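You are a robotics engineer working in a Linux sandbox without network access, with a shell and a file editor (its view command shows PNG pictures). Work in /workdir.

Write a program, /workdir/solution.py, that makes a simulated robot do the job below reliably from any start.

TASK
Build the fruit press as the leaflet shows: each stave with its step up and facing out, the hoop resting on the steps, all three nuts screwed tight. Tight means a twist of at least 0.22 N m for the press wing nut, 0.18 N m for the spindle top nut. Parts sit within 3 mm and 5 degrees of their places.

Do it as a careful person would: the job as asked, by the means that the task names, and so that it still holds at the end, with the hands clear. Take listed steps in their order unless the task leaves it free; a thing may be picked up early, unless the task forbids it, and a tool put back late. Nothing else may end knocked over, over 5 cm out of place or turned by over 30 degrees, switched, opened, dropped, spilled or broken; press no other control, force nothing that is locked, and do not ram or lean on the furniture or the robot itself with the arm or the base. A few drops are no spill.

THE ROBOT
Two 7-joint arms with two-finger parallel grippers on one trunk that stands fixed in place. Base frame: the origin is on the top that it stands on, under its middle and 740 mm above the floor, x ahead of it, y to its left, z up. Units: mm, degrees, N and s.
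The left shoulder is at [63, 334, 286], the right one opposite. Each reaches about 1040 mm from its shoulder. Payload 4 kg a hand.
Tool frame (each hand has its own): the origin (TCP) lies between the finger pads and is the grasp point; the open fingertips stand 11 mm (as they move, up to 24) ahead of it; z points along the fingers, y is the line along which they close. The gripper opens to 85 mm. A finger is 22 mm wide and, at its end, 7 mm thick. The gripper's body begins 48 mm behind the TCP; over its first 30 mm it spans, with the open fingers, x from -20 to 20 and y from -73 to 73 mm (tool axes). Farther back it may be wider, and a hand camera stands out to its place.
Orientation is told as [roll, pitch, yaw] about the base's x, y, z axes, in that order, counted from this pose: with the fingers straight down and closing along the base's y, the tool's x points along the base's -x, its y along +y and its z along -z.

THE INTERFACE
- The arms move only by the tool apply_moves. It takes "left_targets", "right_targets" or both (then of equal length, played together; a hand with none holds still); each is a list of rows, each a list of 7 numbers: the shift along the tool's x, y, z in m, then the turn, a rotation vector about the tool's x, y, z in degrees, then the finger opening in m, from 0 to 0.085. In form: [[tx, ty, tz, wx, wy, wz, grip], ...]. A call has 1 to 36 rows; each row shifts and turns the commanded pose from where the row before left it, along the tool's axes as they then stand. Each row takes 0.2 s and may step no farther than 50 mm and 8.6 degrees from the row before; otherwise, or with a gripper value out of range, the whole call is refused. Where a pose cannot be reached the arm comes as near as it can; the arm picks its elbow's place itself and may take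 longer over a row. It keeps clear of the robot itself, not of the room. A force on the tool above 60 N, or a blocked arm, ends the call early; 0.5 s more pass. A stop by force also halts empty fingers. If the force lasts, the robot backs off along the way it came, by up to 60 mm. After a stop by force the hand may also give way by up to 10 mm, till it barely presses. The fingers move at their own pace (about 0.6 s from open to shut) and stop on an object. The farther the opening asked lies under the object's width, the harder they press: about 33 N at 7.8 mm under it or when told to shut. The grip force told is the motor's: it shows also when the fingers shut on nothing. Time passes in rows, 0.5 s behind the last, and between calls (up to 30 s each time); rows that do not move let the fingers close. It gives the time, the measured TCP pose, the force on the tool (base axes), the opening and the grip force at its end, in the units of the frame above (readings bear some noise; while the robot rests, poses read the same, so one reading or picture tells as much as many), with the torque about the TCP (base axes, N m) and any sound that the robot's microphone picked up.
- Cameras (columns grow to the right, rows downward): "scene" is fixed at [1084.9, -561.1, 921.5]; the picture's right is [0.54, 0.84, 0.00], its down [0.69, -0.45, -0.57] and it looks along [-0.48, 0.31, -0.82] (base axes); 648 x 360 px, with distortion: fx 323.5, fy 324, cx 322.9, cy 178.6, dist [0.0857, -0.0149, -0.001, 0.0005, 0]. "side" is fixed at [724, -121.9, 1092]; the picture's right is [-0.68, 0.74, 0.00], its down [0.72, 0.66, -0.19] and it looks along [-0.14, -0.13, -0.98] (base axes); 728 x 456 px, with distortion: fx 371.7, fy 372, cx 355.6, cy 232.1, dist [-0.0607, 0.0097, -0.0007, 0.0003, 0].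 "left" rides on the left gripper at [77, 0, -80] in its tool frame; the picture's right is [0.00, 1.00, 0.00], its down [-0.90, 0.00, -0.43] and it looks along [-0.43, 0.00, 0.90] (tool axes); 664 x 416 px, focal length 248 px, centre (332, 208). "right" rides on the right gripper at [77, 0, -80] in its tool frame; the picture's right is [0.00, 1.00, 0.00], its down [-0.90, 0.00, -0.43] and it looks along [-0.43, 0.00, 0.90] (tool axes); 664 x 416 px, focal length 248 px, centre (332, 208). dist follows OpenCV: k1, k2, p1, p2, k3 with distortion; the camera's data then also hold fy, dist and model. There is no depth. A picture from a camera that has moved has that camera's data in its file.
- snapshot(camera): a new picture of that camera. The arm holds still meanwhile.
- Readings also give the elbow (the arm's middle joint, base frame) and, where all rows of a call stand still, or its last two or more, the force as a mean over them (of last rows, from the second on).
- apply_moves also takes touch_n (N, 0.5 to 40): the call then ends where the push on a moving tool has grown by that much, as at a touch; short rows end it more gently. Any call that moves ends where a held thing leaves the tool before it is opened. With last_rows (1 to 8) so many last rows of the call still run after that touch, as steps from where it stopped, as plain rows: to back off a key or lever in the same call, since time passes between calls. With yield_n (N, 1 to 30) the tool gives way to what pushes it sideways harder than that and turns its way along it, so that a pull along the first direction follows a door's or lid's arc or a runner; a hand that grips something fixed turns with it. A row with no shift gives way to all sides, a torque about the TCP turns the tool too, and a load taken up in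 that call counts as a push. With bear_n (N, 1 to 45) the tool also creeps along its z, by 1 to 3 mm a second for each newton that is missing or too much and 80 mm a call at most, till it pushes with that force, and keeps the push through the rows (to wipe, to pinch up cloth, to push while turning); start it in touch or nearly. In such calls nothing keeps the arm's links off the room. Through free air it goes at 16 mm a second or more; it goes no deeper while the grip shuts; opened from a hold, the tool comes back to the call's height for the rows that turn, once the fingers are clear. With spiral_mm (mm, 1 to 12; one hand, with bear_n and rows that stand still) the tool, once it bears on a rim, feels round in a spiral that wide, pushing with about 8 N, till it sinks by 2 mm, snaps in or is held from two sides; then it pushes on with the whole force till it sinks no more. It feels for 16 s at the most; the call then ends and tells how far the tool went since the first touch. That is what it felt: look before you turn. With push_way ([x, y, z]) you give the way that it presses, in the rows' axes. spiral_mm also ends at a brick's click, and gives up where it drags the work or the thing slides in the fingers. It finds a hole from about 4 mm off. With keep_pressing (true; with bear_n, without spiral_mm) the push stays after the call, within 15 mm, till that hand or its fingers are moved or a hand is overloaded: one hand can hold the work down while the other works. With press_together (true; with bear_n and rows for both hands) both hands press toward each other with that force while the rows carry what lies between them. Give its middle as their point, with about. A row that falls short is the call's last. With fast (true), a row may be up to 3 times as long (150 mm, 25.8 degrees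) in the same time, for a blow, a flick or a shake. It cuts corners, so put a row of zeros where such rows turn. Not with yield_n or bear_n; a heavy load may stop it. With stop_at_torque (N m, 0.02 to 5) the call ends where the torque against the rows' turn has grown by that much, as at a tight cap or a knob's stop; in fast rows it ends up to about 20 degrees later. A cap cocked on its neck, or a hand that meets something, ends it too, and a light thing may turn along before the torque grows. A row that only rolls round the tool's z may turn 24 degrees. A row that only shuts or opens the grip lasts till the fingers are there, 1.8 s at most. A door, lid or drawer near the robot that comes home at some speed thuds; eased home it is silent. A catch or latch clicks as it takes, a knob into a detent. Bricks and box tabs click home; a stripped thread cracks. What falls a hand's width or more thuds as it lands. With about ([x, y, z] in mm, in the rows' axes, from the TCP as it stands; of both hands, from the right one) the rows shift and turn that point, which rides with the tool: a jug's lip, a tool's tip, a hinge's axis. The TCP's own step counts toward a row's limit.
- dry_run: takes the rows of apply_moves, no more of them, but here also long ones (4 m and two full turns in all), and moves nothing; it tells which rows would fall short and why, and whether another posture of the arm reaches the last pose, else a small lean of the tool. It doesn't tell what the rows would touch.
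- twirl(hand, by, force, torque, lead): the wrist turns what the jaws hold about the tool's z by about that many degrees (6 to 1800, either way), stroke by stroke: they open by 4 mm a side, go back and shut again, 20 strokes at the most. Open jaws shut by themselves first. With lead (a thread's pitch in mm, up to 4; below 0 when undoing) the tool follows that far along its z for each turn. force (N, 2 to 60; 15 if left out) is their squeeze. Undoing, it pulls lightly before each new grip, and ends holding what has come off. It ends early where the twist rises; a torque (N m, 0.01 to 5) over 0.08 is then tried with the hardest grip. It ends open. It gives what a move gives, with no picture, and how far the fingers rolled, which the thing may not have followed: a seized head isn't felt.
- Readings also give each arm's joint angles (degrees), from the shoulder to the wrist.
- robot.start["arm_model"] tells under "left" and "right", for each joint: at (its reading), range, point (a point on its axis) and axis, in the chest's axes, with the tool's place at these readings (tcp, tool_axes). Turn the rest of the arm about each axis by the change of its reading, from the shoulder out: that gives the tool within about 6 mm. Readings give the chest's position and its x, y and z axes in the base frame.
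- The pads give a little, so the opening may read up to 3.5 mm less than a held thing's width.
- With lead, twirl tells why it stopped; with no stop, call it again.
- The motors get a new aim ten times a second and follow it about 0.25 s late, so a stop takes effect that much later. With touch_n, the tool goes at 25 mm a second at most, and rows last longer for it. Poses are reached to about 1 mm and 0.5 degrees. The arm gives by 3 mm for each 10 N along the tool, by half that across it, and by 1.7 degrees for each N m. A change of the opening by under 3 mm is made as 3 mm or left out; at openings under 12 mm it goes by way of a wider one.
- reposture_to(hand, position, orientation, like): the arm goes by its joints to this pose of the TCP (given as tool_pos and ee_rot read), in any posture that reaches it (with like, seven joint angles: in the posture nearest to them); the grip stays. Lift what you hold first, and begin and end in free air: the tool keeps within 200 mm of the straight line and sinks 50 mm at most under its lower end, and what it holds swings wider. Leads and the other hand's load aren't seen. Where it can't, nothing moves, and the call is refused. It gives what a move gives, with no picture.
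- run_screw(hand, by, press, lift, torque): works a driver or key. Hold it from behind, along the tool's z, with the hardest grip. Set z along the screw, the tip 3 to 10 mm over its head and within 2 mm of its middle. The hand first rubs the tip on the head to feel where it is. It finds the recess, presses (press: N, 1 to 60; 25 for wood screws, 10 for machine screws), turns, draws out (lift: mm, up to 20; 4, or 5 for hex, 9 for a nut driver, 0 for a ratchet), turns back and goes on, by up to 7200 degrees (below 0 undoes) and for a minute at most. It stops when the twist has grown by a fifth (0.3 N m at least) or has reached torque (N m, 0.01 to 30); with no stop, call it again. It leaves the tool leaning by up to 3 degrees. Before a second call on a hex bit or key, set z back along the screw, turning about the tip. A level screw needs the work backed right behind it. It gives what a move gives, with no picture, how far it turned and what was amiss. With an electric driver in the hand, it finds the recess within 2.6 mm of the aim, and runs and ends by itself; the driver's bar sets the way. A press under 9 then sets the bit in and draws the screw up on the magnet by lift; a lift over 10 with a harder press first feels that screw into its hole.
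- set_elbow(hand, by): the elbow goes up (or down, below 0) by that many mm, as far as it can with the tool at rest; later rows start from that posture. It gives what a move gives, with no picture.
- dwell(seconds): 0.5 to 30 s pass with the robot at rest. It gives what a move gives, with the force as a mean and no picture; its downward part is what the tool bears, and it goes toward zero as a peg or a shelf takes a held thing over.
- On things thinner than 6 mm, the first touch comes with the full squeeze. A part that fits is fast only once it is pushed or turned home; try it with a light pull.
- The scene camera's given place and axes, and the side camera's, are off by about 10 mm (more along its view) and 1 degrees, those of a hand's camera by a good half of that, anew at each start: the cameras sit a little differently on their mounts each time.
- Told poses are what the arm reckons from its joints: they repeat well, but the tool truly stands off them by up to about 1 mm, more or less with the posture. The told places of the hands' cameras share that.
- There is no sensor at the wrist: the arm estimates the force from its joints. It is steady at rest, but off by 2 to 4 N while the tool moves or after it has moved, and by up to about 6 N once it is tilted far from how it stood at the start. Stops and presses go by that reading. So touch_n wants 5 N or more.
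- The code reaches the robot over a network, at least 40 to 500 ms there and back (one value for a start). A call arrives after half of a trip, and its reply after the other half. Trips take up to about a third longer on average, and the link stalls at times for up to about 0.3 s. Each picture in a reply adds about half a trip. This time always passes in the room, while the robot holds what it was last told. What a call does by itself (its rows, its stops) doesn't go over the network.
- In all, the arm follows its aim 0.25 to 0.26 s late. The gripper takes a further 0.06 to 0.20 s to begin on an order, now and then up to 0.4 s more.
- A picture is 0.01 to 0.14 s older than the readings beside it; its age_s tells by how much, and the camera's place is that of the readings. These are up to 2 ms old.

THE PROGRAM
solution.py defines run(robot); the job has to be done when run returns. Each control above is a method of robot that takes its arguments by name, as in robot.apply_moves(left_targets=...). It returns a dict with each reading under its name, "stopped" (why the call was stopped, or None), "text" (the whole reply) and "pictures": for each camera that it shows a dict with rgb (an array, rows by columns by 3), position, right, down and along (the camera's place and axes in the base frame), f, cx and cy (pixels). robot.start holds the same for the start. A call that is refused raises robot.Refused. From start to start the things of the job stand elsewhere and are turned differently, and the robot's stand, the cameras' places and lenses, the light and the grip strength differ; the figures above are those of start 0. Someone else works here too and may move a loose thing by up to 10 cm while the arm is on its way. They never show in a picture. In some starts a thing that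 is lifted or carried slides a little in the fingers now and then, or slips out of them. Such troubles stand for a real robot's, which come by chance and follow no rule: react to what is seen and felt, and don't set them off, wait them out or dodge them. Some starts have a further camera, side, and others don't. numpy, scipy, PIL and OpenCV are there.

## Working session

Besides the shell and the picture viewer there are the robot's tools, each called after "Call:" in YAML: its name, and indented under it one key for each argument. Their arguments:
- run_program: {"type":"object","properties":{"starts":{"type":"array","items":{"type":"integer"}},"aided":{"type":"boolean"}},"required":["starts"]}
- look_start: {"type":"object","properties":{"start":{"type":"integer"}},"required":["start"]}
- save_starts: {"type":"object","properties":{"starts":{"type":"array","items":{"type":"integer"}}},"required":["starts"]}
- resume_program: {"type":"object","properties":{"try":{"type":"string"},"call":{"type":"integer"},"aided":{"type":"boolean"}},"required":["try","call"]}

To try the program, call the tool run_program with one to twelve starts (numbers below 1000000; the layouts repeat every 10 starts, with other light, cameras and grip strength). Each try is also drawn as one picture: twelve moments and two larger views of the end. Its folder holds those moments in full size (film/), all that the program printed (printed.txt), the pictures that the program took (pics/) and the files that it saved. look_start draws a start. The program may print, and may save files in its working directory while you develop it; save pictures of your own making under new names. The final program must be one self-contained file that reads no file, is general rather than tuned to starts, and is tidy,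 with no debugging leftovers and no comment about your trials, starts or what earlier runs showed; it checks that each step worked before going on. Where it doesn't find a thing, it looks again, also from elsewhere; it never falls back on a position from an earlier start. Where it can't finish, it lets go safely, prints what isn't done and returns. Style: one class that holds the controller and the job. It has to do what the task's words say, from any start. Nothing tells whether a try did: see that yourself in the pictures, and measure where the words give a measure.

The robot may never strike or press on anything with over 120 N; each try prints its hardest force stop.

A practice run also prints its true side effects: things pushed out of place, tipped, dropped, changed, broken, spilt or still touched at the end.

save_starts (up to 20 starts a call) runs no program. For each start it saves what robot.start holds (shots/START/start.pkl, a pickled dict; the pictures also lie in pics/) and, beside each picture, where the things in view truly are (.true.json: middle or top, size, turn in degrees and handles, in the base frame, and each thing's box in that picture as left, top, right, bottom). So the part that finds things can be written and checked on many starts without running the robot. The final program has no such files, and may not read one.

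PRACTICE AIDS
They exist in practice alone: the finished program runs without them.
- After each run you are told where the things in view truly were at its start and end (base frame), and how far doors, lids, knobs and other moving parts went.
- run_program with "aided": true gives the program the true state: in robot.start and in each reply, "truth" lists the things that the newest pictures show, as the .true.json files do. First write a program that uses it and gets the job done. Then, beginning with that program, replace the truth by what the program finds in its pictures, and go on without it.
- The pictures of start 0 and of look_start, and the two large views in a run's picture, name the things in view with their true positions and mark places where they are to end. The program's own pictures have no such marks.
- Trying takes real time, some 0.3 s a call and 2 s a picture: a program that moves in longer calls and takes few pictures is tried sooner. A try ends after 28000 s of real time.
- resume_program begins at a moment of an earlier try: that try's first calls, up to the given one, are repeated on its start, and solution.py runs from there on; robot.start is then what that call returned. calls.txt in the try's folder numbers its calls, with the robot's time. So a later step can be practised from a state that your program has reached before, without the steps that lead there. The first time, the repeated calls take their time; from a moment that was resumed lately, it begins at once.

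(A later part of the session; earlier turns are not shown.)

```bash
cd /workdir && cat src/b_parts.py && cat src/c_vision.py
```

```text
# ---------------------------------------------------------------- the parts
#
# Each part's frame has z up as it stands in the finished press, with the origin in its foot.
# The base's x runs from post to post and its spout points along -y.

MAT_TOP, RAIL_TOP = 8.0, 21.0
PAN_FLOOR = 30.0
POST_X, POST_SHOULDER, POST_TOP = 82.0, 170.0, 203.0
RING_HEIGHT, SLOT_RADIUS = 17.0, 50.0
SLOT_ANGLES = tuple(range(18, 360, 36))
STAVE_HEIGHT, STAVE_STEP = 102.0, 88.0
HOOP_RADIUS, HOOP_HEIGHT = 54.5, 26.0
PLUNGER_HEIGHT = 92.0
BEAM_HEIGHT, SQUARE_FOOT, SQUARE_TOP, SPINDLE_TOP = 16.0, 60.5, 71.0, 86.5
BAR_HEIGHT = 12.0
TOP_NUT_RADIUS, TOP_NUT_HEIGHT = 13.4, 16.6


def slot_pose(angle):
    """A stave's pose in the ring's slot at this angle: its step looks along its own -y."""
    return turn(Z, angle + 90) @ shift(0, -SLOT_RADIUS)


def make_base(a=111.5, b=82.0, power=5.0, wall=5.0, top=37.9, low=22.0, post_x=POST_X, r=7.9, shoulder=167.0,
              stud=3.9, cone=199.0):
    def oval(a, b):
        c = circle(1, 720)
        points = c * (a, b) / (np.abs(c) ** power).sum(axis=1, keepdims=True) ** (1 / power)
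        return points[::10]

    pan = join(prism(oval(a, b), low, top, step=5), rim(oval(a - wall, b - wall), top, hole=True, step=5))
    at_spout = (np.abs(pan.edges[:, 0, 0]) < 12) & (pan.edges[:, 0, 1] < 0)
    walls = [[(*p, z) for p in (*oval(a, b)[[i, (i + 3) % 72]], *oval(a - wall, b - wall)[[i, (i + 3) % 72]])
              for z in (0, top)] for i in range(0, 72, 3)]
    floor = [(*p, z) for p in oval(a - wall, b - wall)[::3] for z in (0, PAN_FLOOR)]
    post = join(rod(r, r, PAN_FLOOR, shoulder, ends=(1,)), rod(stud, stud, shoulder, cone, ends=()),
                rod(stud, 2.0, cone, POST_TOP, ends=()))
    return join(shape(pan.edges[~at_spout], solids=walls + [floor]), box(20, 22, low + 2, top - 2, y=-b - 10.5),
                moved(post, shift(post_x)), moved(post, shift(-post_x)))


def make_ring(inner=40.0, outer=63.0, top=RING_HEIGHT, slot_w=24.0, slot_d=12.0, slot_r=SLOT_RADIUS, ear_w=26.0,
              ear_end=95.3, ear_top=10.0, hole=8.9, hole_x=POST_X):
    slots = [moved(rim(rectangle(slot_w, slot_d, y=-slot_r), top, hole=True), turn(Z, a + 90)) for a in SLOT_ANGLES]
    ear = join(box(ear_end - 58, ear_w, 0, ear_top, x=(ear_end + 58) / 2),
               rim(circle(hole, 20, hole_x), ear_top, hole=True))
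    return join(tube(inner, outer, 0, top), ear, moved(ear, turn(Z, 180)), *slots)


def make_stave(w=24.0, d=12.0, step=STAVE_STEP, top=STAVE_HEIGHT, tongue=6.0):
    return join(box(w, d, 1.4, step), bulk(box(w - 2.8, d - 2.8, 0, 1.4)), box(w, tongue, step, top, y=(d - tongue) / 2))


def make_hoop(inner=52.0, outer=55.8, top=HOOP_HEIGHT):
    return tube(inner, outer, 0, top)


def make_plunger(r=39.4, disc=15.6, stem=12.3, neck=89.0, cap=12.35, top=PLUNGER_HEIGHT):
    return join(rod(r, r, 0, disc), rod(stem, stem, disc, neck, ends=()), rod(cap, cap, neck, top))


def make_beam(length=195.5, width=28.0, top=BEAM_HEIGHT, hole=4.5, collar=13.2, collar_top=24.2, r=8.1, foot=-42.5,
              flange=9.5, flange_foot=55.3, square=10.0, stud=3.1, cone=82.5):
    holes = [rim(circle(hole, 16, x), top, hole=True) for x in (POST_X, -POST_X)]
    return join(box(length, width, 0, top), *holes, rod(r, r, foot, 0, ends=(-1,)), rod(collar, collar, top, collar_top),
                rod(r, r, collar_top, flange_foot, ends=()), rod(flange, flange, flange_foot, SQUARE_FOOT, step=2),
                box(square, square, SQUARE_FOOT, SQUARE_TOP, step=2), rod(stud, stud, SQUARE_TOP, cone, ends=()),
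                rod(stud, 1.5, cone, SPINDLE_TOP, ends=()))


def make_bar(hub=27.0, top=BAR_HEIGHT, hole=11.2, r=3.0, grip=5.85, neck=39.0, end=65.0):
    arm = join(rod(r, r, hub / 2, neck, ends=()), rod(grip, grip, neck, end - 3, ends=(-1,)),
               rod(grip, grip - 2.5, end - 3, end, ends=(1,)))
    holes = [rim(rectangle(hole, hole), z, face, hole=True, step=2) for z, face in ((top, 1), (0, -1))]
    return join(box(hub, hub, 0, top, step=2), *holes,
                *[moved(arm, shift(z=top / 2) @ turn(Y, a)) for a in (90, -90)])


def make_wing_nut(r=8.8, top=11.0, hole=3.8, thick=3.7, r1=12.5, z1=4.0, r2=20.9, z2=15.3, r3=19.2, z3=20.8, r4=13.6,
                  z4=21.7, z0=3.3, r5=7.2):
    outline = [(r5, z0), (r1, z1), (r2, z2), (r3, z3), (r4, z4), (r5, top)]
    wing = moved(prism(outline, -thick / 2, thick / 2, step=1.5), turn(X, 90))
    holes = [rim(circle(hole, 16), z, face, hole=True) for z, face in ((top, 1), (0, -1))]
    return join(rod(r, r, 0, top, step=1.5), *holes, wing, moved(wing, turn(Z, 180)))


def make_top_nut(r=TOP_NUT_RADIUS, top=TOP_NUT_HEIGHT, hole=3.8, collar=8.0, low=4.4):
    holes = [rim(circle(hole, 16), z, face, hole=True) for z, face in ((top, 1), (0, -1))]
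    return join(rod(r, r, low, top, step=1.5), rod(collar, collar, 0, low, ends=(-1,), step=1.5), *holes)


def make_rack(w=270.0, y0=-145.0, y1=135.0, rail_w=247.0, rail_d=21.5, rail_top=21.0, peg_x=110.0, peg_y=-110.0,
              peg_top=18.0, peg=3.2, block=19.0, rest_x=58.0, rest_w=12.0, rest_d=41.0, rest_top=59.0):
    """The rack's frame lies on the table amid its ten slots; the stave steps look along -y."""
    rails = [box(rail_w, rail_d, MAT_TOP, rail_top, y=y, step=6) for y in (35, -35)]
    pegs = [moved(rod(peg, peg, MAT_TOP, peg_top, ends=(1,)), shift(x, peg_y)) for x in (peg_x, -peg_x)]
    rests = [box(rest_w, rest_d, MAT_TOP, rest_top, x=x, y=107, step=6) for x in (rest_x, -rest_x)]
    return join(box(w, y1 - y0, 0, MAT_TOP, y=(y0 + y1) / 2, step=6), *rails, *pegs, *rests,
                box(block, block, MAT_TOP, 18, y=-110))


def make_mat(w=270.0, d=270.0):
    return box(w, d, 0, MAT_TOP, step=6)


def make_leaflet(w=442.0, h=306.0, lean=30.0):
    """A board that leans back toward +y on a wedge."""
    board = moved(box(w, 3, 0, h, y=1.5, step=8), turn(X, -lean))
    return join(board, shape(solids=[np.vstack([board.solids[0], board.solids[0] * (1, 1, 0)])]))


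def make_robot_stand(arms):
    """The camera mast and the arms' pedestals."""
    pedestals = [moved(rod(50, 50, 0, arm.points[1, 2] + 50), shift(*arm.points[0, :2])) for arm in arms]
    return bulk(join(rod(46, 46, 0, 52), rod(32, 32, 52, 210), rod(22, 22, 210, 1100), *pedestals))


RACK_SLOTS = [shift(x, y, MAT_TOP) for x in range(-104, 105, 52) for y in (-35, 35)]
RACK_BEAM = shift(0, 107, 53.6)

# ---------------------------------------------------------------- pictures
#
# A view holds a picture, its camera's pose (x right, y down, z along the view),
# its lens, and a mask of the pixels that the robot's own fingers leave free.

def make_view(picture, mount=np.eye(4), table=None):
    rgb = picture["rgb"]
    told = frame(picture["position"], picture["along"], picture["right"])
    lab = cv2.cvtColor(rgb.astype(np.float32) / 255, cv2.COLOR_RGB2Lab)
    return Record(rgb=rgb, lab=cv2.GaussianBlur(lab, (0, 0), 0.6), told=told, pose=told @ mount,
                  focal=np.array([picture["f"], picture.get("fy", picture["f"])]),
                  centre=np.array([picture["cx"], picture["cy"]]) - 0.5,
                  dist=np.asarray(picture.get("dist", np.zeros(5)), float),
                  free=np.ones(rgb.shape[:2], np.uint8), slopes={}, table=table)


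def project(view, points):
    local = place(inverse(view.pose), points)
    flat = local[..., :2] / np.maximum(local[..., 2:], 1.0)
    if view.dist.any():
        r2 = np.minimum((flat ** 2).sum(axis=-1, keepdims=True), 2.0)
        flat = flat * (1 + view.dist[0] * r2 + view.dist[1] * r2 ** 2)
    return np.where(local[..., 2:] > 1, flat * view.focal + view.centre, -1e4)


def sample(image, pixels, smooth=cv2.INTER_LINEAR):
    """The image at these pixels, zero outside."""
    flat = pixels.reshape(-1, 2).astype(np.float32)
    padded = np.zeros((len(flat) // 1024 + 1, 1024, 2), np.float32)
    padded.reshape(-1, 2)[:len(flat)] = np.clip(flat, -100, 5000)
    values = cv2.remap(image, padded, None, smooth)
    return values.reshape(-1, *image.shape[2:])[:len(flat)].reshape(pixels.shape[:-1] + image.shape[2:])


def in_sight(view, pixels, border=3):
    size = np.array(view.free.shape[::-1])
    inside = ((pixels > border) & (pixels < size - 1 - border)).all(axis=-1)
    return inside & (sample(view.free, pixels, cv2.INTER_NEAREST) > 0)


def edge_pixels(view, points, ways):
    """Pixels of edge points, and the normals of the edges there."""
    pixels = project(view, points)
    along = unit(project(view, points + 0.2 * ways) - pixels)
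    return pixels, np.stack([-along[..., 1], along[..., 0]], axis=-1)


def find_edges(view, pixels, normals, reach):
    """Offset along each normal to the likeliest edge within reach pixels, and its contrast."""
    steps = np.arange(-2 * np.ceil(reach) - 3, 2 * np.ceil(reach) + 4) / 2
    along = np.stack([normals[:, 1], -normals[:, 0]], axis=1)
    scan = pixels[:, None] + steps[:, None] * normals[:, None]
    profile = sum(sample(view.lab, scan + k * along[:, None], cv2.INTER_CUBIC) for k in (-1, 0, 1)) / 3
    slope = np.linalg.norm(profile[:, 2:] - profile[:, :-2], axis=2)
    before, middle, after = slope[:, :-2], slope[:, 1:-1], slope[:, 2:]
    steps = steps[2:-2]
    peak = (middle >= before) & (middle > after) & in_sight(view, scan[:, 2:-2])
    merit = np.where(peak, np.sqrt(middle) * np.exp(-(steps / reach) ** 2), 0)
    best = np.arange(len(pixels)), merit.argmax(axis=1)
    a, b, c = before[best], middle[best], after[best]
    offset = steps[best[1]] + 0.25 * np.clip((c - a) / np.maximum(2 * b - a - c, 1e-6), -1, 1)
    return offset, np.where(merit[best] > 0, b, 0)


def fit(s, T, views, spread, reaches=(8, 5, 3, 2, 1.5, 1.5), others=(), axes=None):
    """Move the shape from pose T till its edges lie on those in the views.

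    spread is how far the pose may be off, along and about the axes of the pose `axes`
    (by default the shape's own); 0 holds that freedom fixed. The result has the pose, the
    share of its edge points that found an edge, and their number.
    """
    spread = np.asarray(spread, float)
    axes = T if axes is None else axes
    grip = inverse(axes) @ T
    x = np.zeros(6)

    def pose(x):
        return axes @ shift(*x[:3] * spread[:3]) @ turn(x[3:] * spread[3:]) @ grip

    share, count = 0.0, 0
    for reach in reaches:
        now, slopes, offsets, contrasts = pose(x), [], [], []
        nudged = [pose(x + 1e-3 * e) for e in np.eye(6)]
        for view in views:
            points, ways = visible_edges(s, now, view.pose[:3, 3], others)
            pixels, normals = edge_pixels(view, place(now, points), ways @ now[:3, :3].T)
            seen = in_sight(view, pixels)
            points, pixels, normals = points[seen], pixels[seen], normals[seen]
            offset, contrast = find_edges(view, pixels, normals, reach)
            slopes.append(np.stack([((project(view, place(n, points)) - pixels) * normals).sum(axis=1) / 1e-3
                                    for n in nudged], axis=1))
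            offsets.append(offset)
            contrasts.append(contrast)
        slope, offset, contrast = map(np.concatenate, (slopes, offsets, contrasts))
        count = len(offset)
        if count < 8:
            return Record(pose=T, share=0.0, count=count)
        trust = contrast ** 2 / (contrast ** 2 + 3.0 ** 2)
        step = np.zeros(6)
        for scale in (0.6, 0.4, 0.3, 0.3):
            weight = trust / (1 + ((offset - slope @ step) / (scale * reach)) ** 2) ** 2
            normal = slope.T * weight @ slope + np.eye(6)
            step = np.linalg.solve(normal, slope.T @ (weight * offset) - x)
        x = x + step
        share = float(np.mean(trust * np.exp(-((offset - slope @ step) / 0.8) ** 2)))
    return Record(pose=pose(x), share=share, count=count)


def slope_map(view, blur):
    """Per pixel, the products of the colour slopes, scaled so that a clear edge counts 1."""
    if blur not in view.slopes:
        gx, gy = (cv2.Sobel(view.lab, cv2.CV_32F, *d, scale=0.125) for d in ((1, 0), (0, 1)))
        xx, xy, yy = ((a * b).sum(axis=2) for a, b in ((gx, gx), (gx, gy), (gy, gy)))
        products = np.dstack([xx - yy, 2 * xy]) * (view.free / (xx + yy + 3.0 ** 2))[..., None]
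        view.slopes[blur] = cv2.GaussianBlur(products.astype(np.float32), (0, 0), blur) * np.float32(1 + 0.6 * blur)
    return view.slopes[blur]


def in_the_way(others, views, centre, radius):
    """Those of the shapes and poses that may hide a ball from these views."""
    sight = np.concatenate([np.linspace((*centre, radius), (*view.pose[:3, 3], 0), 30) for view in views])
    return [(s, T) for s, T in others if gaps_to(s, T, sight[None], 8)[0] < 8]


def sweep(s, poses, shifts, views, blur, others=()):
    """Score each pose at each shift by how well the shape's edges run along those in the views."""
    scores = np.zeros((len(poses), len(shifts)))
    for i, T in enumerate(poses):
        total = 1e-6
        for view in views:
            points, ways = visible_edges(s, T, view.pose[:3, 3], others, most=130)
            points = place(T, points)
            _, n = edge_pixels(view, points, ways @ T[:3, :3].T)
            pixels = project(view, points + shifts[:, None])
            doubled = np.c_[n[:, 0] ** 2 - n[:, 1] ** 2, 2 * n[:, 0] * n[:, 1]]
            scores[i] += (sample(slope_map(view, blur), pixels) * doubled).sum(axis=(1, 2))
            total = total + in_sight(view, pixels).sum(axis=1) + 20
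        scores[i] /= total
    return scores


def search(s, poses, shifts, views, blur, spread, others=(), keep=6, axes=np.eye(4)):
    """Fits from the best of these poses and shifts, the best first."""
    middle, size = (hulls(s).low + hulls(s).high) / 2, distance(hulls(s).low, hulls(s).high) / 2
    others = in_the_way(others, views, place(poses[0], middle), size + np.abs(shifts).max())
    scores = sweep(s, poses, shifts, views, blur, others)
    results = []
    for i in np.argsort(-scores.max(axis=1))[:keep]:
        T = shift(*shifts[scores[i].argmax()]) @ poses[i]
        pivot = frame(place(T, middle), axes[:3, 2], axes[:3, 0])
        results.append(fit(s, T, views, spread, (2.5 * blur, 1.7 * blur, 3, 2, 1.5), others, pivot))
    return sorted(results, key=lambda result: -result.share)


def grid(radius, step, heights=(0,)):
    ticks = np.arange(-(radius // step), radius // step + 1) * step
    return np.array([p for p in product(ticks, ticks, heights) if np.hypot(*p[:2]) <= radius], float)


# A colour is told by the limits of log(red / green), log(green / blue) and log(brightness),
# each less that of the table top in the same camera.
COLOURS = {
    "red": ((0.3, 3), (-0.5, 0.25), (-3, 1)),
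    "oak": ((0.07, 0.45), (0.16, 0.55), (-1.7, 0.3)),
    "brass": ((-0.3, 0.45), (0.52, 4), (-2, 1)),
    "blue": ((-0.5, -0.1), (-0.45, -0.1), (-1.2, 0.3)),
    "iron": ((-0.24, 0), (-0.28, -0.03), (-2.5, -0.45)),
    "black": ((-0.6, 0.05), (-0.6, 0.05), (-5, -0.75)),
    "white": ((-0.25, -0.06), (-0.25, -0.06), (-0.3, 1))}


def shades(rgb):
    return np.log(rgb + np.float32(4)) @ np.array([(1, 0, 1 / 3), (-1, 1, 1 / 3), (0, -1, 1 / 3)], np.float32)


def table_shade(views):
    """The shade of the table top, which is most of what is bright in front of the robot."""
    pixels = [project(view, grid(330, 15) + 330 * X) for view in views]
    seen = np.concatenate([shades(sample(view.rgb, p))[in_sight(view, p)] for view, p in zip(views, pixels)])
    return np.median(seen[seen[:, 2] > np.median(seen[:, 2]) - 0.15], axis=0)


def colour_map(view, colour):
    """For each pixel, from 0 to 1, whether it has this colour."""
    low, high = np.array(COLOURS[colour], np.float32).T
    shade = shades(cv2.GaussianBlur(view.rgb, (0, 0), 0.7)) - view.table
    return np.clip(np.minimum(shade - low, high - shade).min(axis=2) / 0.06 + 0.5, 0, 1)


def uncovered(view, solids):
    """The view's free pixels, less those that these solids cover."""
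    free = view.free.copy()
    for solid in solids:
        pixels = project(view, solid)
        pixels = pixels[pixels[:, 0] > -1e4]
        if len(pixels) > 2:
            cv2.fillConvexPoly(free, cv2.convexHull(np.int32(np.round(pixels))), 0)
    return cv2.erode(free, np.ones((3, 3)))


def sightings(thing, views, centre, radius, heights, known):
    """Points where the views agree on the thing's colour and no known thing accounts for it, the best first."""
    step = max(thing.girth / 5, radius / 130)
    ticks = np.arange(-radius, radius + step, step)
    plane = np.dstack(np.meshgrid(centre[0] + ticks, centre[1] + ticks, 0))
    width = 2 * round(thing.girth / step) + 1
    disc = cv2.GaussianBlur(np.pad(cv2.getStructuringElement(cv2.MORPH_ELLIPSE, (width, width)), 2) * 1.0, (0, 0), 1)
    colours = [colour_map(view, thing.colour) for view in views]
    solids = [(place(t.pose, solid), t.colour == thing.colour) for t in known for solid in t.shape.solids]
    layers = []
    for z in heights:
        covers = [solid if alike else np.maximum(solid, (-1e4, -1e4, z)) for solid, alike in solids
                  if alike or solid[:, 2].max() > z + 3]
        sums = np.zeros((*plane.shape[:2], 3))
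        for view, colour in zip(views, colours):
            free = uncovered(view, covers)
            seen = sample(np.dstack([colour * free, free]), project(view, plane + z * Z))
            seen = cv2.filter2D(seen, -1, disc / disc.sum(), borderType=cv2.BORDER_CONSTANT)
            sums += np.dstack([seen, np.sqrt(np.maximum(seen[..., 0] * seen[..., 1], 0))])
        layers.append((sums[..., 2] / (sums[..., 1] + 0.3)) ** 2)
    merit, best = np.max(layers, axis=0), np.argmax(layers, axis=0)
    peaks = np.argwhere((merit == ndimage.maximum_filter(merit, width)) & (merit > max(0.03, 0.2 * merit.max())))
    return [plane[i, j] + heights[best[i, j]] * Z for i, j in sorted(peaks, key=lambda peak: -merit[tuple(peak)])]


def match(thing, point, attitudes, views, others):
    """The best fit of the thing with the middle of its colour near the point."""
    views = [view for view in views if in_sight(view, project(view, point + grid(thing.girth, thing.girth))).any()]
    if not views:
        return Record(pose=None, share=0.0, count=0)
    pixel = np.median([distance(view.pose[:3, 3], point) / view.focal[0] for view in views])
    doubt = 0.4 * thing.girth + 4 * pixel + 3
    blur = int(np.clip(round(max(doubt / 7, thing.radius / 20) / pixel), 2, 4))
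    step = 1.6 * blur * pixel
    poses = [shift(*point) @ R @ shift(*-thing.middle) for R in attitudes]
    if thing.flat:
        return search(thing.shape, [shift(z=-T[2, 3]) @ T for T in poses], grid(doubt, step), views, blur,
                      (9, 9, 0, 0, 0, 4), others)[0]
    heights = np.arange(-1, 2) * max(1.5 * step, 5)
    return search(thing.shape, poses, grid(doubt, step, heights), views, blur, (4, 4, 4, 8, 8, 8), others)[0]
```

```bash
cd /workdir && cat src/d_arm.py && cat src/d_grips.py
```

```text
# ---------------------------------------------------------------- arms and hands

HANDS = ("right", "left")
DOWN = np.diag([-1.0, 1.0, -1.0, 1.0])
CAMERA = frame([77, 0, -80], [-0.43, 0, 0.90], Y)
WIDE = 85.0
NEAREST, FARTHEST = 258.0, 722.0


def make_arm(start, hand):
    """The arm's joint points, joint axes and tool pose with all joints at zero."""
    model = start["arm_model"][hand]
    chest = frame(start["chest position"], start["chest axes"][2], start["chest axes"][0])
    arm = Record(points=place(chest, model["point"]), axes=unit(model["axis"]) @ chest[:3, :3].T,
                 tool=chest @ frame(model["tcp"], model["tool_axes"][2], model["tool_axes"][0]))
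    tools, points, axes = arm_chain(arm, -np.array([model["at"]]))
    return Record(points=points[0], axes=axes[0], tool=tools[0], limits=np.array(model["range"]),
                  wrist=place(inverse(tools[0]), points[0, 5]))


def arm_chain(arm, postures):
    """Tool poses, joint points and joint axes for rows of joint angles."""
    angles = np.radians(postures)[..., None, None]
    cross = np.cross(np.eye(3), arm.axes[:, None])
    links = np.tile(np.eye(4), (len(postures), 7, 1, 1))
    links[..., :3, :3] += np.sin(angles) * cross + (1 - np.cos(angles)) * (cross @ cross)
    links[..., :3, 3] = arm.points - np.einsum("njab,jb->nja", links[..., :3, :3], arm.points)
    for j in range(1, 7):
        links[:, j] = links[:, j - 1] @ links[:, j]
    points, axes = (np.einsum("njab,jb->nja", links[..., :3, :3], v) for v in (arm.points, arm.axes))
    return links[:, 6] @ arm.tool, points + links[..., :3, 3], axes


def follow(arm, postures, goals, rounds=2):
    """Postures that reach the goals with the least joint motion, as the robot chooses them."""
    for _ in range(rounds):
        tools, points, axes = arm_chain(arm, postures)
        left = goals[:, :3, :3] @ tools[:, :3, :3].transpose(0, 2, 1)
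        error = np.c_[(goals - tools)[:, :3, 3] / 1000, (left - left.transpose(0, 2, 1))[:, [2, 0, 1], [1, 2, 0]] / 2]
        slopes = np.dstack([np.cross(axes, tools[:, None, :3, 3] - points) / 1000, axes])
        normal = slopes.transpose(0, 2, 1) @ slopes + 1e-5 * np.eye(6)
        postures = postures + np.degrees(slopes @ np.linalg.solve(normal, error[..., None]))[..., 0]
    return postures


def track(arm, posture, way):
    postures = []
    for goal in way:
        posture = follow(arm, posture[None], goal[None])[0]
        postures.append(posture)
    return np.array(postures)


def stretch(arm, tools):
    """From the shoulder to the wrist, for each tool pose."""
    return tools[:, :3, :3] @ arm.wrist + tools[:, :3, 3] - arm.points[1]


def elbow_up(arm, tools):
    """The postures that reach these tool poses with the elbow at its highest."""
    def zyz(R):
        return np.degrees(np.c_[np.arctan2(R[:, 1, 2], R[:, 0, 2]), np.arccos(np.clip(R[:, 2, 2], -1, 1)),
                                np.arctan2(R[:, 2, 1], -R[:, 2, 0])])

    upper, fore = distance(arm.points[3], arm.points[1]), distance(arm.points[5], arm.points[3])
    out = stretch(arm, tools)
    span = np.clip(np.linalg.norm(out, axis=1), upper - fore + 1, upper + fore - 1)
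    lift = np.degrees(np.arccos((upper ** 2 + span ** 2 - fore ** 2) / (2 * upper * span)))
    bend = np.degrees(np.arccos((span ** 2 - upper ** 2 - fore ** 2) / (2 * upper * fore)))
    lean = np.degrees(np.arctan2(np.hypot(out[:, 0], out[:, 1]), out[:, 2])) - lift
    slew = np.degrees(np.arctan2(out[:, 1], out[:, 0]))
    forearm = Rotation.from_euler("ZY", np.c_[slew, lean + bend], degrees=True).as_matrix()
    wrist = zyz(forearm.transpose(0, 2, 1) @ tools[:, :3, :3] @ arm.tool[:3, :3].T)
    senses = np.sign(arm.axes.sum(axis=1))
    return follow(arm, np.c_[slew, lean, 0 * slew, bend, wrist] * senses, tools)


def leeway(arm, postures):
    """Degrees that each posture keeps from the joints' ends, a straight wrist and a straight elbow."""
    ends = np.minimum(postures - arm.limits[:, 0], arm.limits[:, 1] - postures)
    return np.min([(ends * (1, 1, 1, 2, 1, 1.5, 1)).min(axis=1), postures[:, 5] - 12, postures[:, 3] - 10], axis=0)


def within_reach(arm, tools, nearest, farthest):
    """The poses, slid level toward or away from the shoulder till the arm reaches them."""
    out = stretch(arm, tools)
    flat = np.hypot(out[:, 0], out[:, 1])
    least, most = (np.sqrt(np.maximum(r ** 2 - out[:, 2] ** 2, 170 ** 2)) for r in (nearest, farthest))
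    tools = tools.copy()
    tools[:, :2, 3] += out[:, :2] * (np.clip(flat, least, most) / flat - 1)[:, None]
    return tools


def arm_balls(arm, postures):
    """Balls along the upper arm and the forearm, for each posture."""
    points = arm_chain(arm, postures)[1]
    shares = np.linspace(0.2, 1, 9)[:, None]
    centres = np.hstack([points[:, [a]] + shares * (points[:, [b]] - points[:, [a]]) for a, b in ((1, 3), (3, 5))])
    return np.dstack([centres, np.full(centres.shape[:2], 52.0)])


def fingertip(gap):
    """How far the fingertips stand ahead of the TCP; they swing forward as they shut."""
    return np.sqrt(57.5 ** 2 - (gap / 2 - 5.7) ** 2) - 33


def hand_balls(gap):
    """Balls that fill the gripper, its camera and the wrist, in the tool's frame."""
    def fill(radius, xs, a, b, count):
        return [(x, y, z, radius) for x in xs for y, z in np.linspace(a, b, count)]

    y, tip = gap / 2, fingertip(gap)
    finger = np.array(
        fill(0.5, (-10.5, 0, 10.5), (y + 0.5, tip - 0.5), (y + 6, tip - 0.5), 2)
        + fill(3.25, (-7.75, 0, 7.75), (y + 3.25, tip - 3.25), (y + 3.25, tip - 35), 7)
        + fill(3.5, (-7.5, 0, 7.5), (y + 7, tip - 9), (y + 10, tip - 35), 5)
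        + fill(7, (-7, 7), (y + 12, tip - 40), (y + 25, tip - 51), 3)
        + fill(7, (-5, 5), (y + 25, tip - 51), (55 + gap / 12, -63 - gap / 3.5), 5)
        + fill(6.5, (-13, 0, 13), (y + 7.6, tip - 44.5), (13, -77), 6)
        + fill(10, (-10, 10), (8, -68), (45, -72), 4)
        + fill(22, (-9, 9), (0, -100), (20, -100), 2))
    body = (fill(43, (0,), (0, -128), (0, -310), 7) + fill(43, (45,), (0, -148), (0, -165), 2)
            + fill(26, (50, 83), (0, -104), (0, -104), 1) + fill(20, (-37,), (0, -98), (0, -118), 2))
    return np.vstack([finger, finger * (1, -1, 1, 1), body])


def outline_balls(s, spacing=7.0):
    """Small balls over a shape's corners, edges and rods."""
    rods = [np.linspace(cone[[0, 1, 2, 6]], cone[[3, 4, 5, 7]], 8)[1:-1] for cone in s.cones if cone[6] < 14]
    points = np.concatenate([*s.solids, s.edges[:, 0]])
    points = points[np.unique(np.round(points / spacing), axis=0, return_index=True)[1]]
    return np.vstack([np.c_[points, np.full(len(points), 1.0)], *rods])


def mask_fingers(view, gap):
    """Mark the pixels of a hand camera's view that its own gripper covers."""
    balls = hand_balls(gap)
    centres = place(view.told @ inverse(CAMERA), balls[:, :3])
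    depths = place(inverse(view.pose), centres)[:, 2]
    for pixel, depth, ball in zip(project(view, centres), depths, balls):
        if ball[3] < 15 and depth > 15:
            cv2.circle(view.free, np.int32(np.round(pixel)), int(view.focal[0] * (ball[3] + 1.8) / depth + 1), 0, -1)


def make_pads():
    """The edges of the wide open finger pads that the hand's own camera sees, in the tool's frame."""
    inner, near, far, tip, root = 43.05, 10.7, -11.3, 12.1, -25.5
    side = [(near, inner + y, z) for y, z in ((1.5, tip - 3.1), (6.75, tip - 3.1), (6.75, root), (1.5, root))]
    lines = [*zip(side, side[1:] + side[:1]), ((8, inner, tip), (-8.5, inner, tip)),
             ((far, inner, tip - 6), (far, inner, root + 1)), ((far, inner, root), (far, inner + 4, root))]
    edges = np.concatenate([line(a, b, X, X, 1.0)[1:-1] for a, b in lines])
    return shape(np.concatenate([edges, edges * (1, -1, 1)]), solids=box(1, 1, root - 2, root - 1).solids)


def find_mount(picture):
    """How a hand camera sits off its told place, judged by where it sees the open fingers."""
    view, pads = make_view(picture), make_pads()
    view.pose = CAMERA
    shifts = grid(20, 1.5, range(-39, 40, 3)) @ CAMERA[:3, :3].T
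    result = Record(pose=shift(*shifts[sweep(pads, [np.eye(4)], shifts, [view], 2).argmax()]))
    for reaches in ((5, 3, 2, 1.5), (1.5, 1.2)):
        result = fit(pads, result.pose, [view], (3, 3, 3, 1, 1, 1), reaches)
    return Record(pose=inverse(CAMERA) @ inverse(result.pose) @ CAMERA, share=result.share)


# ---------------------------------------------------------------- ways to hold and to lay down the parts

LIFT = 30.0


def pinches(centre, closing, approach, width, tilts, bites, slides=(0,), spare=7.0, steepest=180, cost=0.0):
    """Grips across `closing`, tilted about it, whose fingertips pass the centre by each bite.

    A grip holds the tool's pose in the part's frame. Deep grips amid the pads cost least.
    Those tilted by no more than `steepest` will do for fitting the part.
    """
    grips = []
    for tilt, bite, slide, side in product(tilts, bites, slides, (1, -1)):
        z = turn(closing, tilt)[:3, :3] @ approach
        x = np.cross(side * closing, z)
        grips.append(Record(pose=frame(np.add(centre, (bite - fingertip(width)) * z + slide * x), z, x), width=width,
                            opening=min(width + 2 * spare, WIDE),
                            cost=cost + (max(bites) - bite) / (np.ptp(bites) + 2) * 2 + abs(slide) * 0.15,
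                            final=abs(tilt) <= steepest and (steepest > 0 or slide == 0)))
    return grips


def both_ways(*values):
    return sorted({*values, *(-v for v in values)})


def spun(step, end=360):
    return [turn(Z, a) for a in range(0, end, step)]


def attitudes(step):
    """Turns that point z every way, with half a turn of rolls for each."""
    return [turn(Z, heading) @ turn(X, lean) @ roll for lean in range(0, 181, step)
            for heading in np.linspace(0, 360, max(1, round(360 * np.sin(np.radians(lean)) / step)), endpoint=False)
            for roll in spun(step, 180)]


def lowest(s, T):
    return place(T, np.concatenate(s.solids))[:, 2].min()


def grounded(s, T, height=0.0):
    """The pose, raised or lowered till the shape's lowest point is at this height."""
    return shift(z=height - lowest(s, T)) @ T


def make_part(name, s, grips, twins, stands, cradles=()):
    """A loose part.

    Its twins are the turns that leave it as it was, its stands the ways to set it down on the table,
    its cradles the places on the rack where it lies without rolling.
    """
    return Record(name=name, shape=s, grips=grips, twins=np.array(twins), stands=[grounded(s, T) for T in stands],
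                  cradles=cradles, radius=np.linalg.norm(np.concatenate(s.solids)[:, :2], axis=1).max(), pose=None, in_hand=None)


def ring_part():
    grips = [grip for a in range(36, 145, 9) for grip in
             pinches(51.5 * heading(a) + 11 * Z, heading(a), -Z, 22, both_ways(0, 10, 18, 26, 34), (8, 6, 4, 2), spare=9)]
    return make_part("ring", make_ring(), grips, spun(180), spun(30, 180))


def stave_part():
    grips = pinches((0, 0, 80), Y, -Z, 12, both_ways(0, 8, 16, 24, 32), (22, 14, 7), both_ways(0, 4), spare=6)
    return make_part("stave", make_stave(), grips, spun(360), spun(30))


def hoop_part():
    grips = pinches((53.5, 0, 22), X, -Z, 4, both_ways(0, 10, 20, 30, 40), (16, 10, 6, 3), steepest=20)
    return make_part("hoop", make_hoop(), grips, spun(20), spun(360))


def plunger_part():
    grips = pinches((0, 0, 82), Y, -Z, 26, both_ways(0, 15, 30, 40, 50, 60), (14, 9), spare=6, steepest=15)
    return make_part("plunger", make_plunger(), grips, spun(20), spun(360))


def beam_part():
    grips = [grip for closing in (X, Y)
             for grip in pinches((0, 0, 66), closing, -Z, 10, both_ways(0, 10, 20, 30), (4.5,), spare=10)]
    return make_part("beam", make_beam(), grips, spun(180), [])


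def wing_nut_part():
    wing_tips = pinches((0, 0, 15.5), X, -Z, 42, range(-170, 181, 10), (9, 6, 4, 2.5), both_ways(0, 4, 7.5), steepest=0)
    hub_faces = pinches((0, 0, 5.5), Z, -Y, 11, range(-50, 51, 10), (-2, -3.6, -5), both_ways(0, 4, 7), 5, -1, 3)
    hub_sides = pinches((0, 0, 5.5), Y, -Z, 17.6, range(-150, 181, 30), (4, 1), spare=6, steepest=-1, cost=3)
    grips = wing_tips + hub_faces + hub_sides
    stands = [spin @ turn(X, lean) for spin in spun(30, 180) for lean in both_ways(0, 18, 90)]
    cradles = [shift(*slot[:2, 3], RAIL_TOP + 6.3) @ turn(Y, a) @ turn(Z, 90) @ shift(z=-5.5)
               for slot in RACK_SLOTS for a in (90, -90)]
    return make_part("wing nut", make_wing_nut(), grips, spun(180), stands, cradles)


def bar_part():
    grips = pinches((0, 0, 6), Y, -Z, 27, both_ways(0, 15, 30), (4, 2))
    return make_part("bar", make_bar(), grips, spun(180), spun(30, 180))


def top_nut_part():
    grips = pinches((0, 0, 10.5), Y, -Z, 27, both_ways(0, 15, 30, 40, 50, 60), (7, 4.5, 2), both_ways(0, 4, 7), steepest=0)
    return make_part("top nut", make_top_nut(), grips, spun(20), spun(360))
```

```bash
cd /workdir && cat src/e_control.py
```

```text
# ---------------------------------------------------------------- the controller and the job

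class FruitPress:
    """Drives the robot, keeps track of where every thing lies, and builds the press."""

    def __init__(self, robot):
        self.robot = robot
        self.readings = robot.start
        self.arms = {hand: make_arm(robot.start, hand) for hand in HANDS}
        self.aims = {hand: self.tool(hand) for hand in HANDS}
        self.openings = dict.fromkeys(HANDS, WIDE)
        self.mounts = {}
        self.hand = "right"
        self.held = None
        self.things = [Record(name="stand", shape=make_robot_stand(self.arms.values()), pose=np.eye(4))]

    # ------------------------------------------------------------ readings and plain moves

    def reading(self, name, hand=None):
        return np.array(self.readings[f"{hand or self.hand}_{name}"], float)

    def tool(self, hand=None):
        roll, pitch, yaw = self.reading("ee_rot", hand)
        return shift(*self.reading("tool_pos", hand)) @ turn(Z, yaw) @ turn(Y, pitch) @ turn(X, roll) @ DOWN

    @property
    def aim(self):
        return self.aims[self.hand]

    def call(self, control, **arguments):
        reply = getattr(self.robot, control)(**arguments)
        if "right_tool_pos" in reply:
            self.readings = reply
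            if self.held:
                self.held.pose = self.tool() @ self.held.in_hand
        return reply

    def play(self, way, openings=None, **options):
        """Send the tool through these poses, one a row. Tells whether all rows ran."""
        openings = np.broadcast_to(self.openings[self.hand] if openings is None else openings, len(way))
        start = self.aim
        steps = [inverse(A) @ B for A, B in zip([start, *way], way)]
        rows = [[*map(float, S[:3, 3] / 1000), *map(float, rotation_vector(S)), float(opening) / 1000]
                for S, opening in zip(steps, openings)]
        self.aims[self.hand], self.openings[self.hand] = way[-1], float(openings[-1])
        for first in range(0, len(rows), 36):
            reply = self.call("apply_moves", **{f"{self.hand}_targets": rows[first:first + 36]}, **options)
            if reply["stopped"] or "out of reach" in reply["text"]:
                self.aims[self.hand] = tool = self.tool()
                if "on the row's line" in reply["text"]:
                    self.aims[self.hand] = min(through(start, way, stride=0.25, swing=0.25), key=lambda T: sum(apart(T, tool)))
                return False
        return True

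    def slide(self, *poses, speed=120.0, opening=None, **options):
        """Straight through these poses, at this many mm a second."""
        return self.play(through(self.aim, poses, stride=speed / 5), opening, **options)

    def set_fingers(self, opening):
        return self.play([self.aim], opening)

    def squeeze(self, width):
        """Shut the fingers hard on a thing of this width. Tells whether they hold it."""
        return (self.set_fingers(max(width - 11, 0)) and self.reading("finger_force") > 10
                and -min(4.5, width - 1.5) < self.reading("finger_gap") - width < 2.5)

    # ------------------------------------------------------------ keeping clear

    def gaps(self, balls, ignore=(), enough=20.0):
        """For each set of balls, its least distance to the table and the things on it."""
        gaps = np.minimum((balls[..., 2] - balls[..., 3]).min(axis=1), enough)
        for thing in self.things:
            if thing.pose is not None and thing is not self.held and not any(thing is t for t in ignore):
                gaps = np.minimum(gaps, gaps_to(thing.shape, thing.pose, balls, enough))
        return gaps

    def load_balls(self):
        """The working hand and what it holds, in the tool's frame."""
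        if not self.held:
            return hand_balls(max(self.openings[self.hand], self.reading("finger_gap")))
        load = place_balls(self.held.in_hand[None], outline_balls(self.held.shape))[0]
        return np.vstack([hand_balls(self.reading("finger_gap")), load])

    def arm_gaps(self, hand, postures, idle=True):
        """How far the arm keeps from the things, and arm and hand from the idle arm."""
        balls = arm_balls(self.arms[hand], postures)
        gaps = self.gaps(balls[:, 2:], enough=30)
        if idle:
            def whole(hand, postures):
                tools = arm_chain(self.arms[hand], postures)[0]
                outline = np.array([(0, 0, z, 75) for z in (-40, -150, -250)] + [(60, 0, -130, 55)], float)
                return np.hstack([arm_balls(self.arms[hand], postures), place_balls(tools, outline)])

            other = HANDS[1 - HANDS.index(hand)]
            mine, theirs = whole(hand, postures), whole(other, self.reading("joint angles", other)[None])[0]
            between = np.linalg.norm(mine[:, :, None, :3] - theirs[:, :3], axis=3) - mine[:, :, None, 3] - theirs[:, 3]
            gaps = np.minimum(gaps, between.min(axis=(1, 2)))
        return gaps

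    def find_route(self, goal, then=(), droop=np.inf, margin=14.0):
        """A clear way of rows to the goal and on through `then`, that leaves the elbow within droop of its top."""
        arm, start, balls = self.arms[self.hand], self.aim, self.load_balls()
        posture = self.reading("joint angles")
        ends = np.array([start, goal])
        spans = np.linalg.norm(stretch(arm, ends), axis=1)
        margin = min(margin, self.gaps(place_balls(ends, balls)).min() - 1)
        least_leeway = min(4, leeway(arm, posture[None])[0] - 1)
        top, best = ends[:, 2, 3].max(), elbow_up(arm, [goal, *then][-1][None])[0]
        detours = [(None, 0)] + [(top + rise, aside) for aside in (0, 120, -120) for rise in (0, 45, 90, 140, 200, 270)]
        for (height, aside), long_way in product(detours, (False, True)):
            if height is None:
                way = blend(start, goal, long_way=long_way)
            else:
                A, B = (shift(z=height - T[2, 3]) @ T for T in ends)
                level_leg = blend(A, B, long_way=long_way)
                bow = np.sin(np.linspace(0, np.pi, len(level_leg) + 1)[1:, None])
                level_leg[:, :3, 3] += aside * bow * unit(np.cross(Z, B[:3, 3] - A[:3, 3]))
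                way = np.concatenate([blend(start, A), level_leg, blend(B, goal)])
            way = within_reach(arm, way, min(NEAREST + 15, *spans), max(FARTHEST - 15, *spans))
            way = through(start, [*way[:-1], goal], stride=48, swing=8.4)
            postures = track(arm, posture, [*way, *through(goal, [goal, *then])])
            elbows = arm_chain(arm, np.array([postures[-1], best]))[1][:, 3]
            if (leeway(arm, postures).min() > least_leeway and distance(*elbows) < droop
                    and self.arm_gaps(self.hand, postures).min() > 8
                    and self.gaps(place_balls(through(start, way, stride=14, swing=4), balls)).min() >= margin):
                return way
        return None

    def swing_to(self, posture):
        """Go by the joints to this posture, if that way is clear."""
        arm = self.arms[self.hand]
        postures = np.linspace(self.reading("joint angles"), posture, 40)
        tools = arm_chain(arm, postures)[0]
        if (leeway(arm, postures[-1:])[0] < 5 or self.arm_gaps(self.hand, postures).min() < 8
                or self.gaps(place_balls(tools, self.load_balls()), enough=30).min() < 25):
            return False
        goal = tools[-1]
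        angles = Rotation.from_matrix((goal @ DOWN)[:3, :3]).as_euler("ZYX", degrees=True)[::-1]
        try:
            reply = self.call("reposture_to", hand=self.hand, position=goal[:3, 3].tolist(),
                              orientation=angles.tolist(), like=postures[-1].tolist())
        except self.robot.Refused:
            return False
        self.aims[self.hand] = goal if max(apart(goal, self.tool())) < 2 else self.tool()
        return not reply["stopped"]

    def travel(self, goal, opening=None, then=()):
        """Go to the goal through free air, in a posture from which the poses `then` can be reached."""
        arm = self.arms[self.hand]

        def raised(T, height):
            return within_reach(arm, (shift(z=max(0, height - T[2, 3])) @ T)[None], 300, 690)[0]

        def swing_above_goal(height):
            last, *back = [*then[::-1], goal, raised(goal, height)]
            return self.swing_to(track(arm, elbow_up(arm, last[None])[0], through(last, back))[-1])

        if max(apart(self.aim, self.tool())) > 2:
            self.aims[self.hand] = self.tool()
        way = self.find_route(goal, then, droop=120)
        for height in (150, 250, 340, 420):
            if way is None and not any(swing_above_goal(h) for h in (180, 260, 340, 420)):
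                up = self.find_route(raised(self.aim, height))
                if up is not None:
                    self.play(up)
            if way is None:
                way = self.find_route(goal, then, droop=height + 20)
        if way is None:
            raise RuntimeError("found no clear way for the hand")
        if not self.play(way, opening):
            raise RuntimeError("the hand was stopped on its way")

    def rest_pose(self, hand):
        return shift(330, 380 * np.sign(self.arms[hand].points[0, 1]), 400) @ turn(Z, 90 if hand == "right" else 60) @ DOWN

    def change_to(self, hand):
        """Put the working hand out of the way and go on with this one."""
        if hand != self.hand:
            self.travel(self.rest_pose(self.hand))
            self.hand = hand

    # ------------------------------------------------------------ choosing grips

    def rate_grips(self, hand, part, poses, grips, lift):
        """How well each grip suits the part at each pose, when the hand comes and goes straight up and down."""
        arm = self.arms[hand]
        tools = (poses[:, None] @ np.array([grip.pose for grip in grips])).reshape(-1, 4, 4)
        which_pose, which_grip = np.divmod(np.arange(len(tools)), len(grips))
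        tilts = np.degrees(np.arccos(np.clip(-tools[:, 2, 2], -1, 1)))
        live = np.nonzero(tilts < 73)[0]
        for height in (0, lift):
            span = np.linalg.norm(stretch(arm, shift(z=height) @ tools[live]), axis=1)
            live = live[(span > NEAREST) & (span < FARTHEST)]
        scores = np.full(len(tools), -np.inf)
        if len(live):
            postures = [elbow_up(arm, tools[live])]
            for height in np.linspace(0, lift, int(lift / 50) + 2)[1:]:
                postures.append(follow(arm, postures[-1], shift(z=height) @ tools[live]))
            free = np.min([leeway(arm, q) for q in postures], axis=0)
            clear = (free > 7) & (self.arm_gaps(hand, postures[0], idle=False) > 15)
            live = live[clear]
            costs = np.array([grip.cost for grip in grips])[which_grip[live]]
            scores[live] = np.minimum(free[clear], 30) * 0.08 - costs - tilts[live] * 0.025
        room = np.full(len(tools), 5.0)
        for width, opening in {(grip.width, grip.opening) for grip in grips}:
            alike = live[np.array([(grip.width, grip.opening) == (width, opening) for grip in grips])[which_grip[live]]]
            shut, closing, wide = (hand_balls(gap) for gap in (width, width + 4, opening))
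            stages = [(0, shut, None), (0, closing, -0.3), *((h, wide, 0.5) for h in np.linspace(0, lift, int(lift / 14) + 2))]
            for some in np.array_split(alike, len(alike) // 3000 + 1):
                for height, balls, from_part in stages:
                    some = some[room[some] > 1.5]
                    raised = shift(z=height) @ tools[some]
                    if balls is not closing:
                        room[some] = np.minimum(room[some], self.gaps(place_balls(raised, balls), [part], 5))
                    if from_part is not None and height < 60:
                        local = place_balls(inverse(poses)[which_pose[some]] @ raised, balls)
                        room[some[gaps_to(part.shape, np.eye(4), local, 2) < from_part]] = 0
        return np.where(room > 1.5, scores + np.sqrt(np.maximum(room, 0)) * 2 - 4.5, -np.inf).reshape(len(poses), -1)

    def rate_places(self, hand, part, places, usable, lift=LIFT):
        """For each place and usable grip, the best score among the part's twins, and that twin's pose."""
        poses = np.array(places)[:, None] @ part.twins
        scores = np.full((*poses.shape[:2], len(part.grips)), -np.inf)
        grips = [grip for grip, use in zip(part.grips, usable) if use]
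        if grips:
            rated = self.rate_grips(hand, part, poses.reshape(-1, 4, 4), grips, lift)
            scores[..., usable] = rated.reshape(*poses.shape[:2], -1) - (0 if hand == self.hand else 3)
        return Record(scores=scores.max(axis=1), poses=poses[np.arange(len(poses))[:, None], scores.argmax(axis=1)])

    def spots(self, part):
        """Bare places amid the things on the table, where a part can be set down and gripped anew."""
        corners = [place(t.pose, np.concatenate(t.shape.solids))[:, :2] for t in (self.rack, self.mat, self.leaflet)]
        outline = ConvexHull(np.vstack([(0, 0), *corners])).equations
        points = grid(450, 20) + self.base.pose[:3, 3]
        points = points[(points[:, :2] @ outline[:, :2].T + outline[:, 2]).max(axis=1) < -15]
        balls = np.array([[(x, y, z, 0) for z in (4, 60, 120)] for x, y, _ in points])
        room = np.min([gaps_to(t.shape, t.pose, balls, 130) for t in self.things
                       if t.pose is not None and t is not part], axis=0)
        spans = np.array([np.linalg.norm(points[:, :2] - arm.points[1, :2], axis=1) for arm in self.arms.values()])
        unease = np.maximum(np.abs(spans - 480) - 60, 0)
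        merit = np.where(room > part.radius + 12, room, -np.inf)
        near = np.linalg.norm(points - part.pose[:3, 3], axis=1) * 0.02
        return points[list({int((merit - near - 0.4 * u).argmax()) for u in (*unease, unease.max(axis=0))})]

    def plan(self, part, goals, lift):
        """The best move toward one of the goals: straight there, or to a stop on the table for a new grip."""
        def best_move(places, worths, final):
            scores = np.array([picks[hand].scores + places[hand].scores + worths for hand in HANDS])
            h, where, g = np.unravel_index(scores.argmax(), scores.shape)
            return Record(score=scores.max(), hand=HANDS[h], grip=part.grips[g], final=final, where=where,
                          source=picks[HANDS[h]].poses[0, g], target=places[HANDS[h]].poses[where, g])

        def usable(rated):
            scores = rated.scores.max(axis=0)
            ways = np.array([(grip.width, *grip.pose[:3, 2], *grip.pose[:3, 0]) for grip in part.grips]).round(2)
            kinds = np.unique(ways, axis=0, return_inverse=True)[1]
            return np.array([score > -np.inf and (scores[kinds == kind] > score).sum() < 2
                             for score, kind in zip(scores, kinds)])

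        finals = np.array([grip.final for grip in part.grips])
        picks = {hand: self.rate_places(hand, part, [part.pose], finals | True) for hand in HANDS}
        ends = {hand: self.rate_places(hand, part, goals, finals, lift) for hand in HANDS}
        move = best_move(ends, 0, True)
        if move.score < -7 and part.stands:
            cradles = [self.rack.pose @ T for T in part.cradles]
            cradles = [T for T in cradles if self.gaps(np.array([[(*T[:2, 3], 45, 20)]]), [part, self.rack])[0] > 15]
            places = np.array(cradles + [shift(*spot) @ stand for spot in self.spots(part) for stand in part.stands])
            onward = np.max([(self.rate_places(hand, part, places, usable(ends[hand])).scores
                              + ends[hand].scores.max(axis=0)).max(axis=1) for hand in HANDS], axis=0)
            leans = np.degrees(np.arccos(np.clip(places[:, 2, 2], -1, 1)))
            worths = np.maximum(onward, -20) - leans / 8 - 10 + 10 * (np.arange(len(places)) < len(cradles))
            stops = {hand: self.rate_places(hand, part, places, usable(picks[hand])) for hand in HANDS}
            move = max(move, best_move(stops, worths[:, None], False), key=lambda move: move.score)
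        if move.score == -np.inf:
            raise RuntimeError(f"no grip brings the {part.name} to its place")
        return move

    # ------------------------------------------------------------ looking

    def look(self):
        picture = self.call("snapshot", camera=self.hand)["pictures"][self.hand]
        view = make_view(picture, self.mounts.get(self.hand, np.eye(4)))
        mask_fingers(view, self.reading("finger_gap"))
        return view

    def peek(self, point, reach, views=(), ignore=()):
        """Look at the point from this far, and from another side than these views did."""
        arm = self.arms[self.hand]
        sides = np.array([turn(heading(a), slant)[:3, 2] for a in range(0, 360, 30) for slant in (8, 22, 36, 50)])
        eyes = point + reach * sides
        for s, T in self.others(*ignore):
            eyes = eyes[[not hidden(s, T, eye, point[None])[0] for eye in eyes]] if len(eyes) > 8 else eyes
        cameras = np.array([frame(eye, point - eye, heading(a)) for eye in eyes for a in range(0, 360, 30)])
        tools = cameras @ turn(X, -6) @ inverse(CAMERA)
        spans = np.linalg.norm(stretch(arm, tools), axis=1)
        tools = tools[(tools[:, 2, 2] < -0.45) & (spans > NEAREST + 10) & (spans < FARTHEST)]
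        if len(tools):
            postures = elbow_up(arm, tools)
            sides = unit((tools @ CAMERA)[:, :3, 3] - point)
            merit = 40 * sides[:, 2] - 0.06 * np.abs(postures - self.reading("joint angles")).sum(axis=1)
            for view in views:
                merit -= 60 * np.maximum(0.6 - np.linalg.norm(sides - unit(view.pose[:3, 3] - point), axis=1), 0)
            clear = ((leeway(arm, postures) > 12) & (self.arm_gaps(self.hand, postures) > 20)
                     & (self.gaps(place_balls(tools, hand_balls(WIDE)), enough=30) > 25))
            for i in sorted(np.nonzero(clear)[0], key=lambda i: -merit[i])[:3]:
                try:
                    self.travel(tools[i], WIDE)
                    return self.look()
                except RuntimeError:
                    continue
        if reach > 500:
            raise RuntimeError("found no place to look from")
        return self.peek(point, reach * 1.3, views, ignore)

    def others(self, *things):
        """The shapes and poses of all else that may hide these things."""
        return [(t.shape, t.pose) for t in self.things if t.pose is not None and not any(t is s for s in things)]

    def refit(self, thing, views, spread, reaches=(5, 3, 2, 1.5), axes=None, least=0.25):
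        """Bring the thing's pose in line with these views; tells whether they show it there."""
        result = fit(thing.shape, thing.pose, views, spread, reaches, self.others(thing), axes)
        self.note(thing, result)
        if result.share > least:
            thing.pose = result.pose
        return result.share > least

    def note(self, thing, result):
        pass

    # ------------------------------------------------------------ taking and setting

    def take(self, part, grip, lift):
        """Take the part by this grip and lift it. Tells whether the fingers hold it."""
        at = part.pose @ grip.pose
        self.travel(shift(z=lift) @ at, grip.opening, then=[at])
        if self.slide(at, touch_n=10) or distance(self.aim[:3, 3], at[:3, 3]) < 3:
            if self.squeeze(grip.width):
                off = inverse(self.tool()) @ at
                part.in_hand = shift(off[0, 3], 0, off[2, 3]) @ turn(Y, rotation_vector(off)[1]) @ inverse(grip.pose)
                self.held = part
                self.slide(shift(z=lift) @ at)
                return True
            self.set_fingers(grip.opening)
        self.slide(shift(z=lift) @ at)
        return False

    def carry_to(self, pose):
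        """The tool pose that brings the held part to this pose."""
        return pose @ inverse(self.held.in_hand)

    def lower(self, goal, first_touch, push=12.0, pace=1.3, twist=0.0):
        """Lower the held part to the goal, feeling round for the way in wherever it lands too high."""
        part = self.held
        tries = [np.zeros(3)] + [pace * r * heading(a + 45 * r) for r in (1, 2) for a in range(0, 360, 90 // r)]
        self.slide(self.carry_to(shift(z=first_touch + 3) @ goal))
        centre, height, tried = np.zeros(3), first_touch, 0
        while tried < len(tries):
            swivel = about(goal[:3, 3], turn(Z, twist * (0, 1, -1)[tried % 3]))
            below = shift(*centre + tries[tried]) @ swivel @ goal
            self.slide(self.carry_to(shift(z=height + 2.5) @ below), self.carry_to(shift(z=-2) @ below), touch_n=push)
            reached = part.pose[2, 3] - goal[2, 3]
            if reached < 4:
                return True
            if reached < height - 1.5:
                centre, tried = (part.pose - goal)[:3, 3] * (1, 1, 0), 0
            else:
                tried += 1
            height = min(height, reached)
            self.slide(shift(z=2.5) @ self.aim)
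        return False

    def let_go(self, opening, lift):
        self.held = None
        self.set_fingers(opening)
        self.slide(shift(z=lift) @ self.aim)
```

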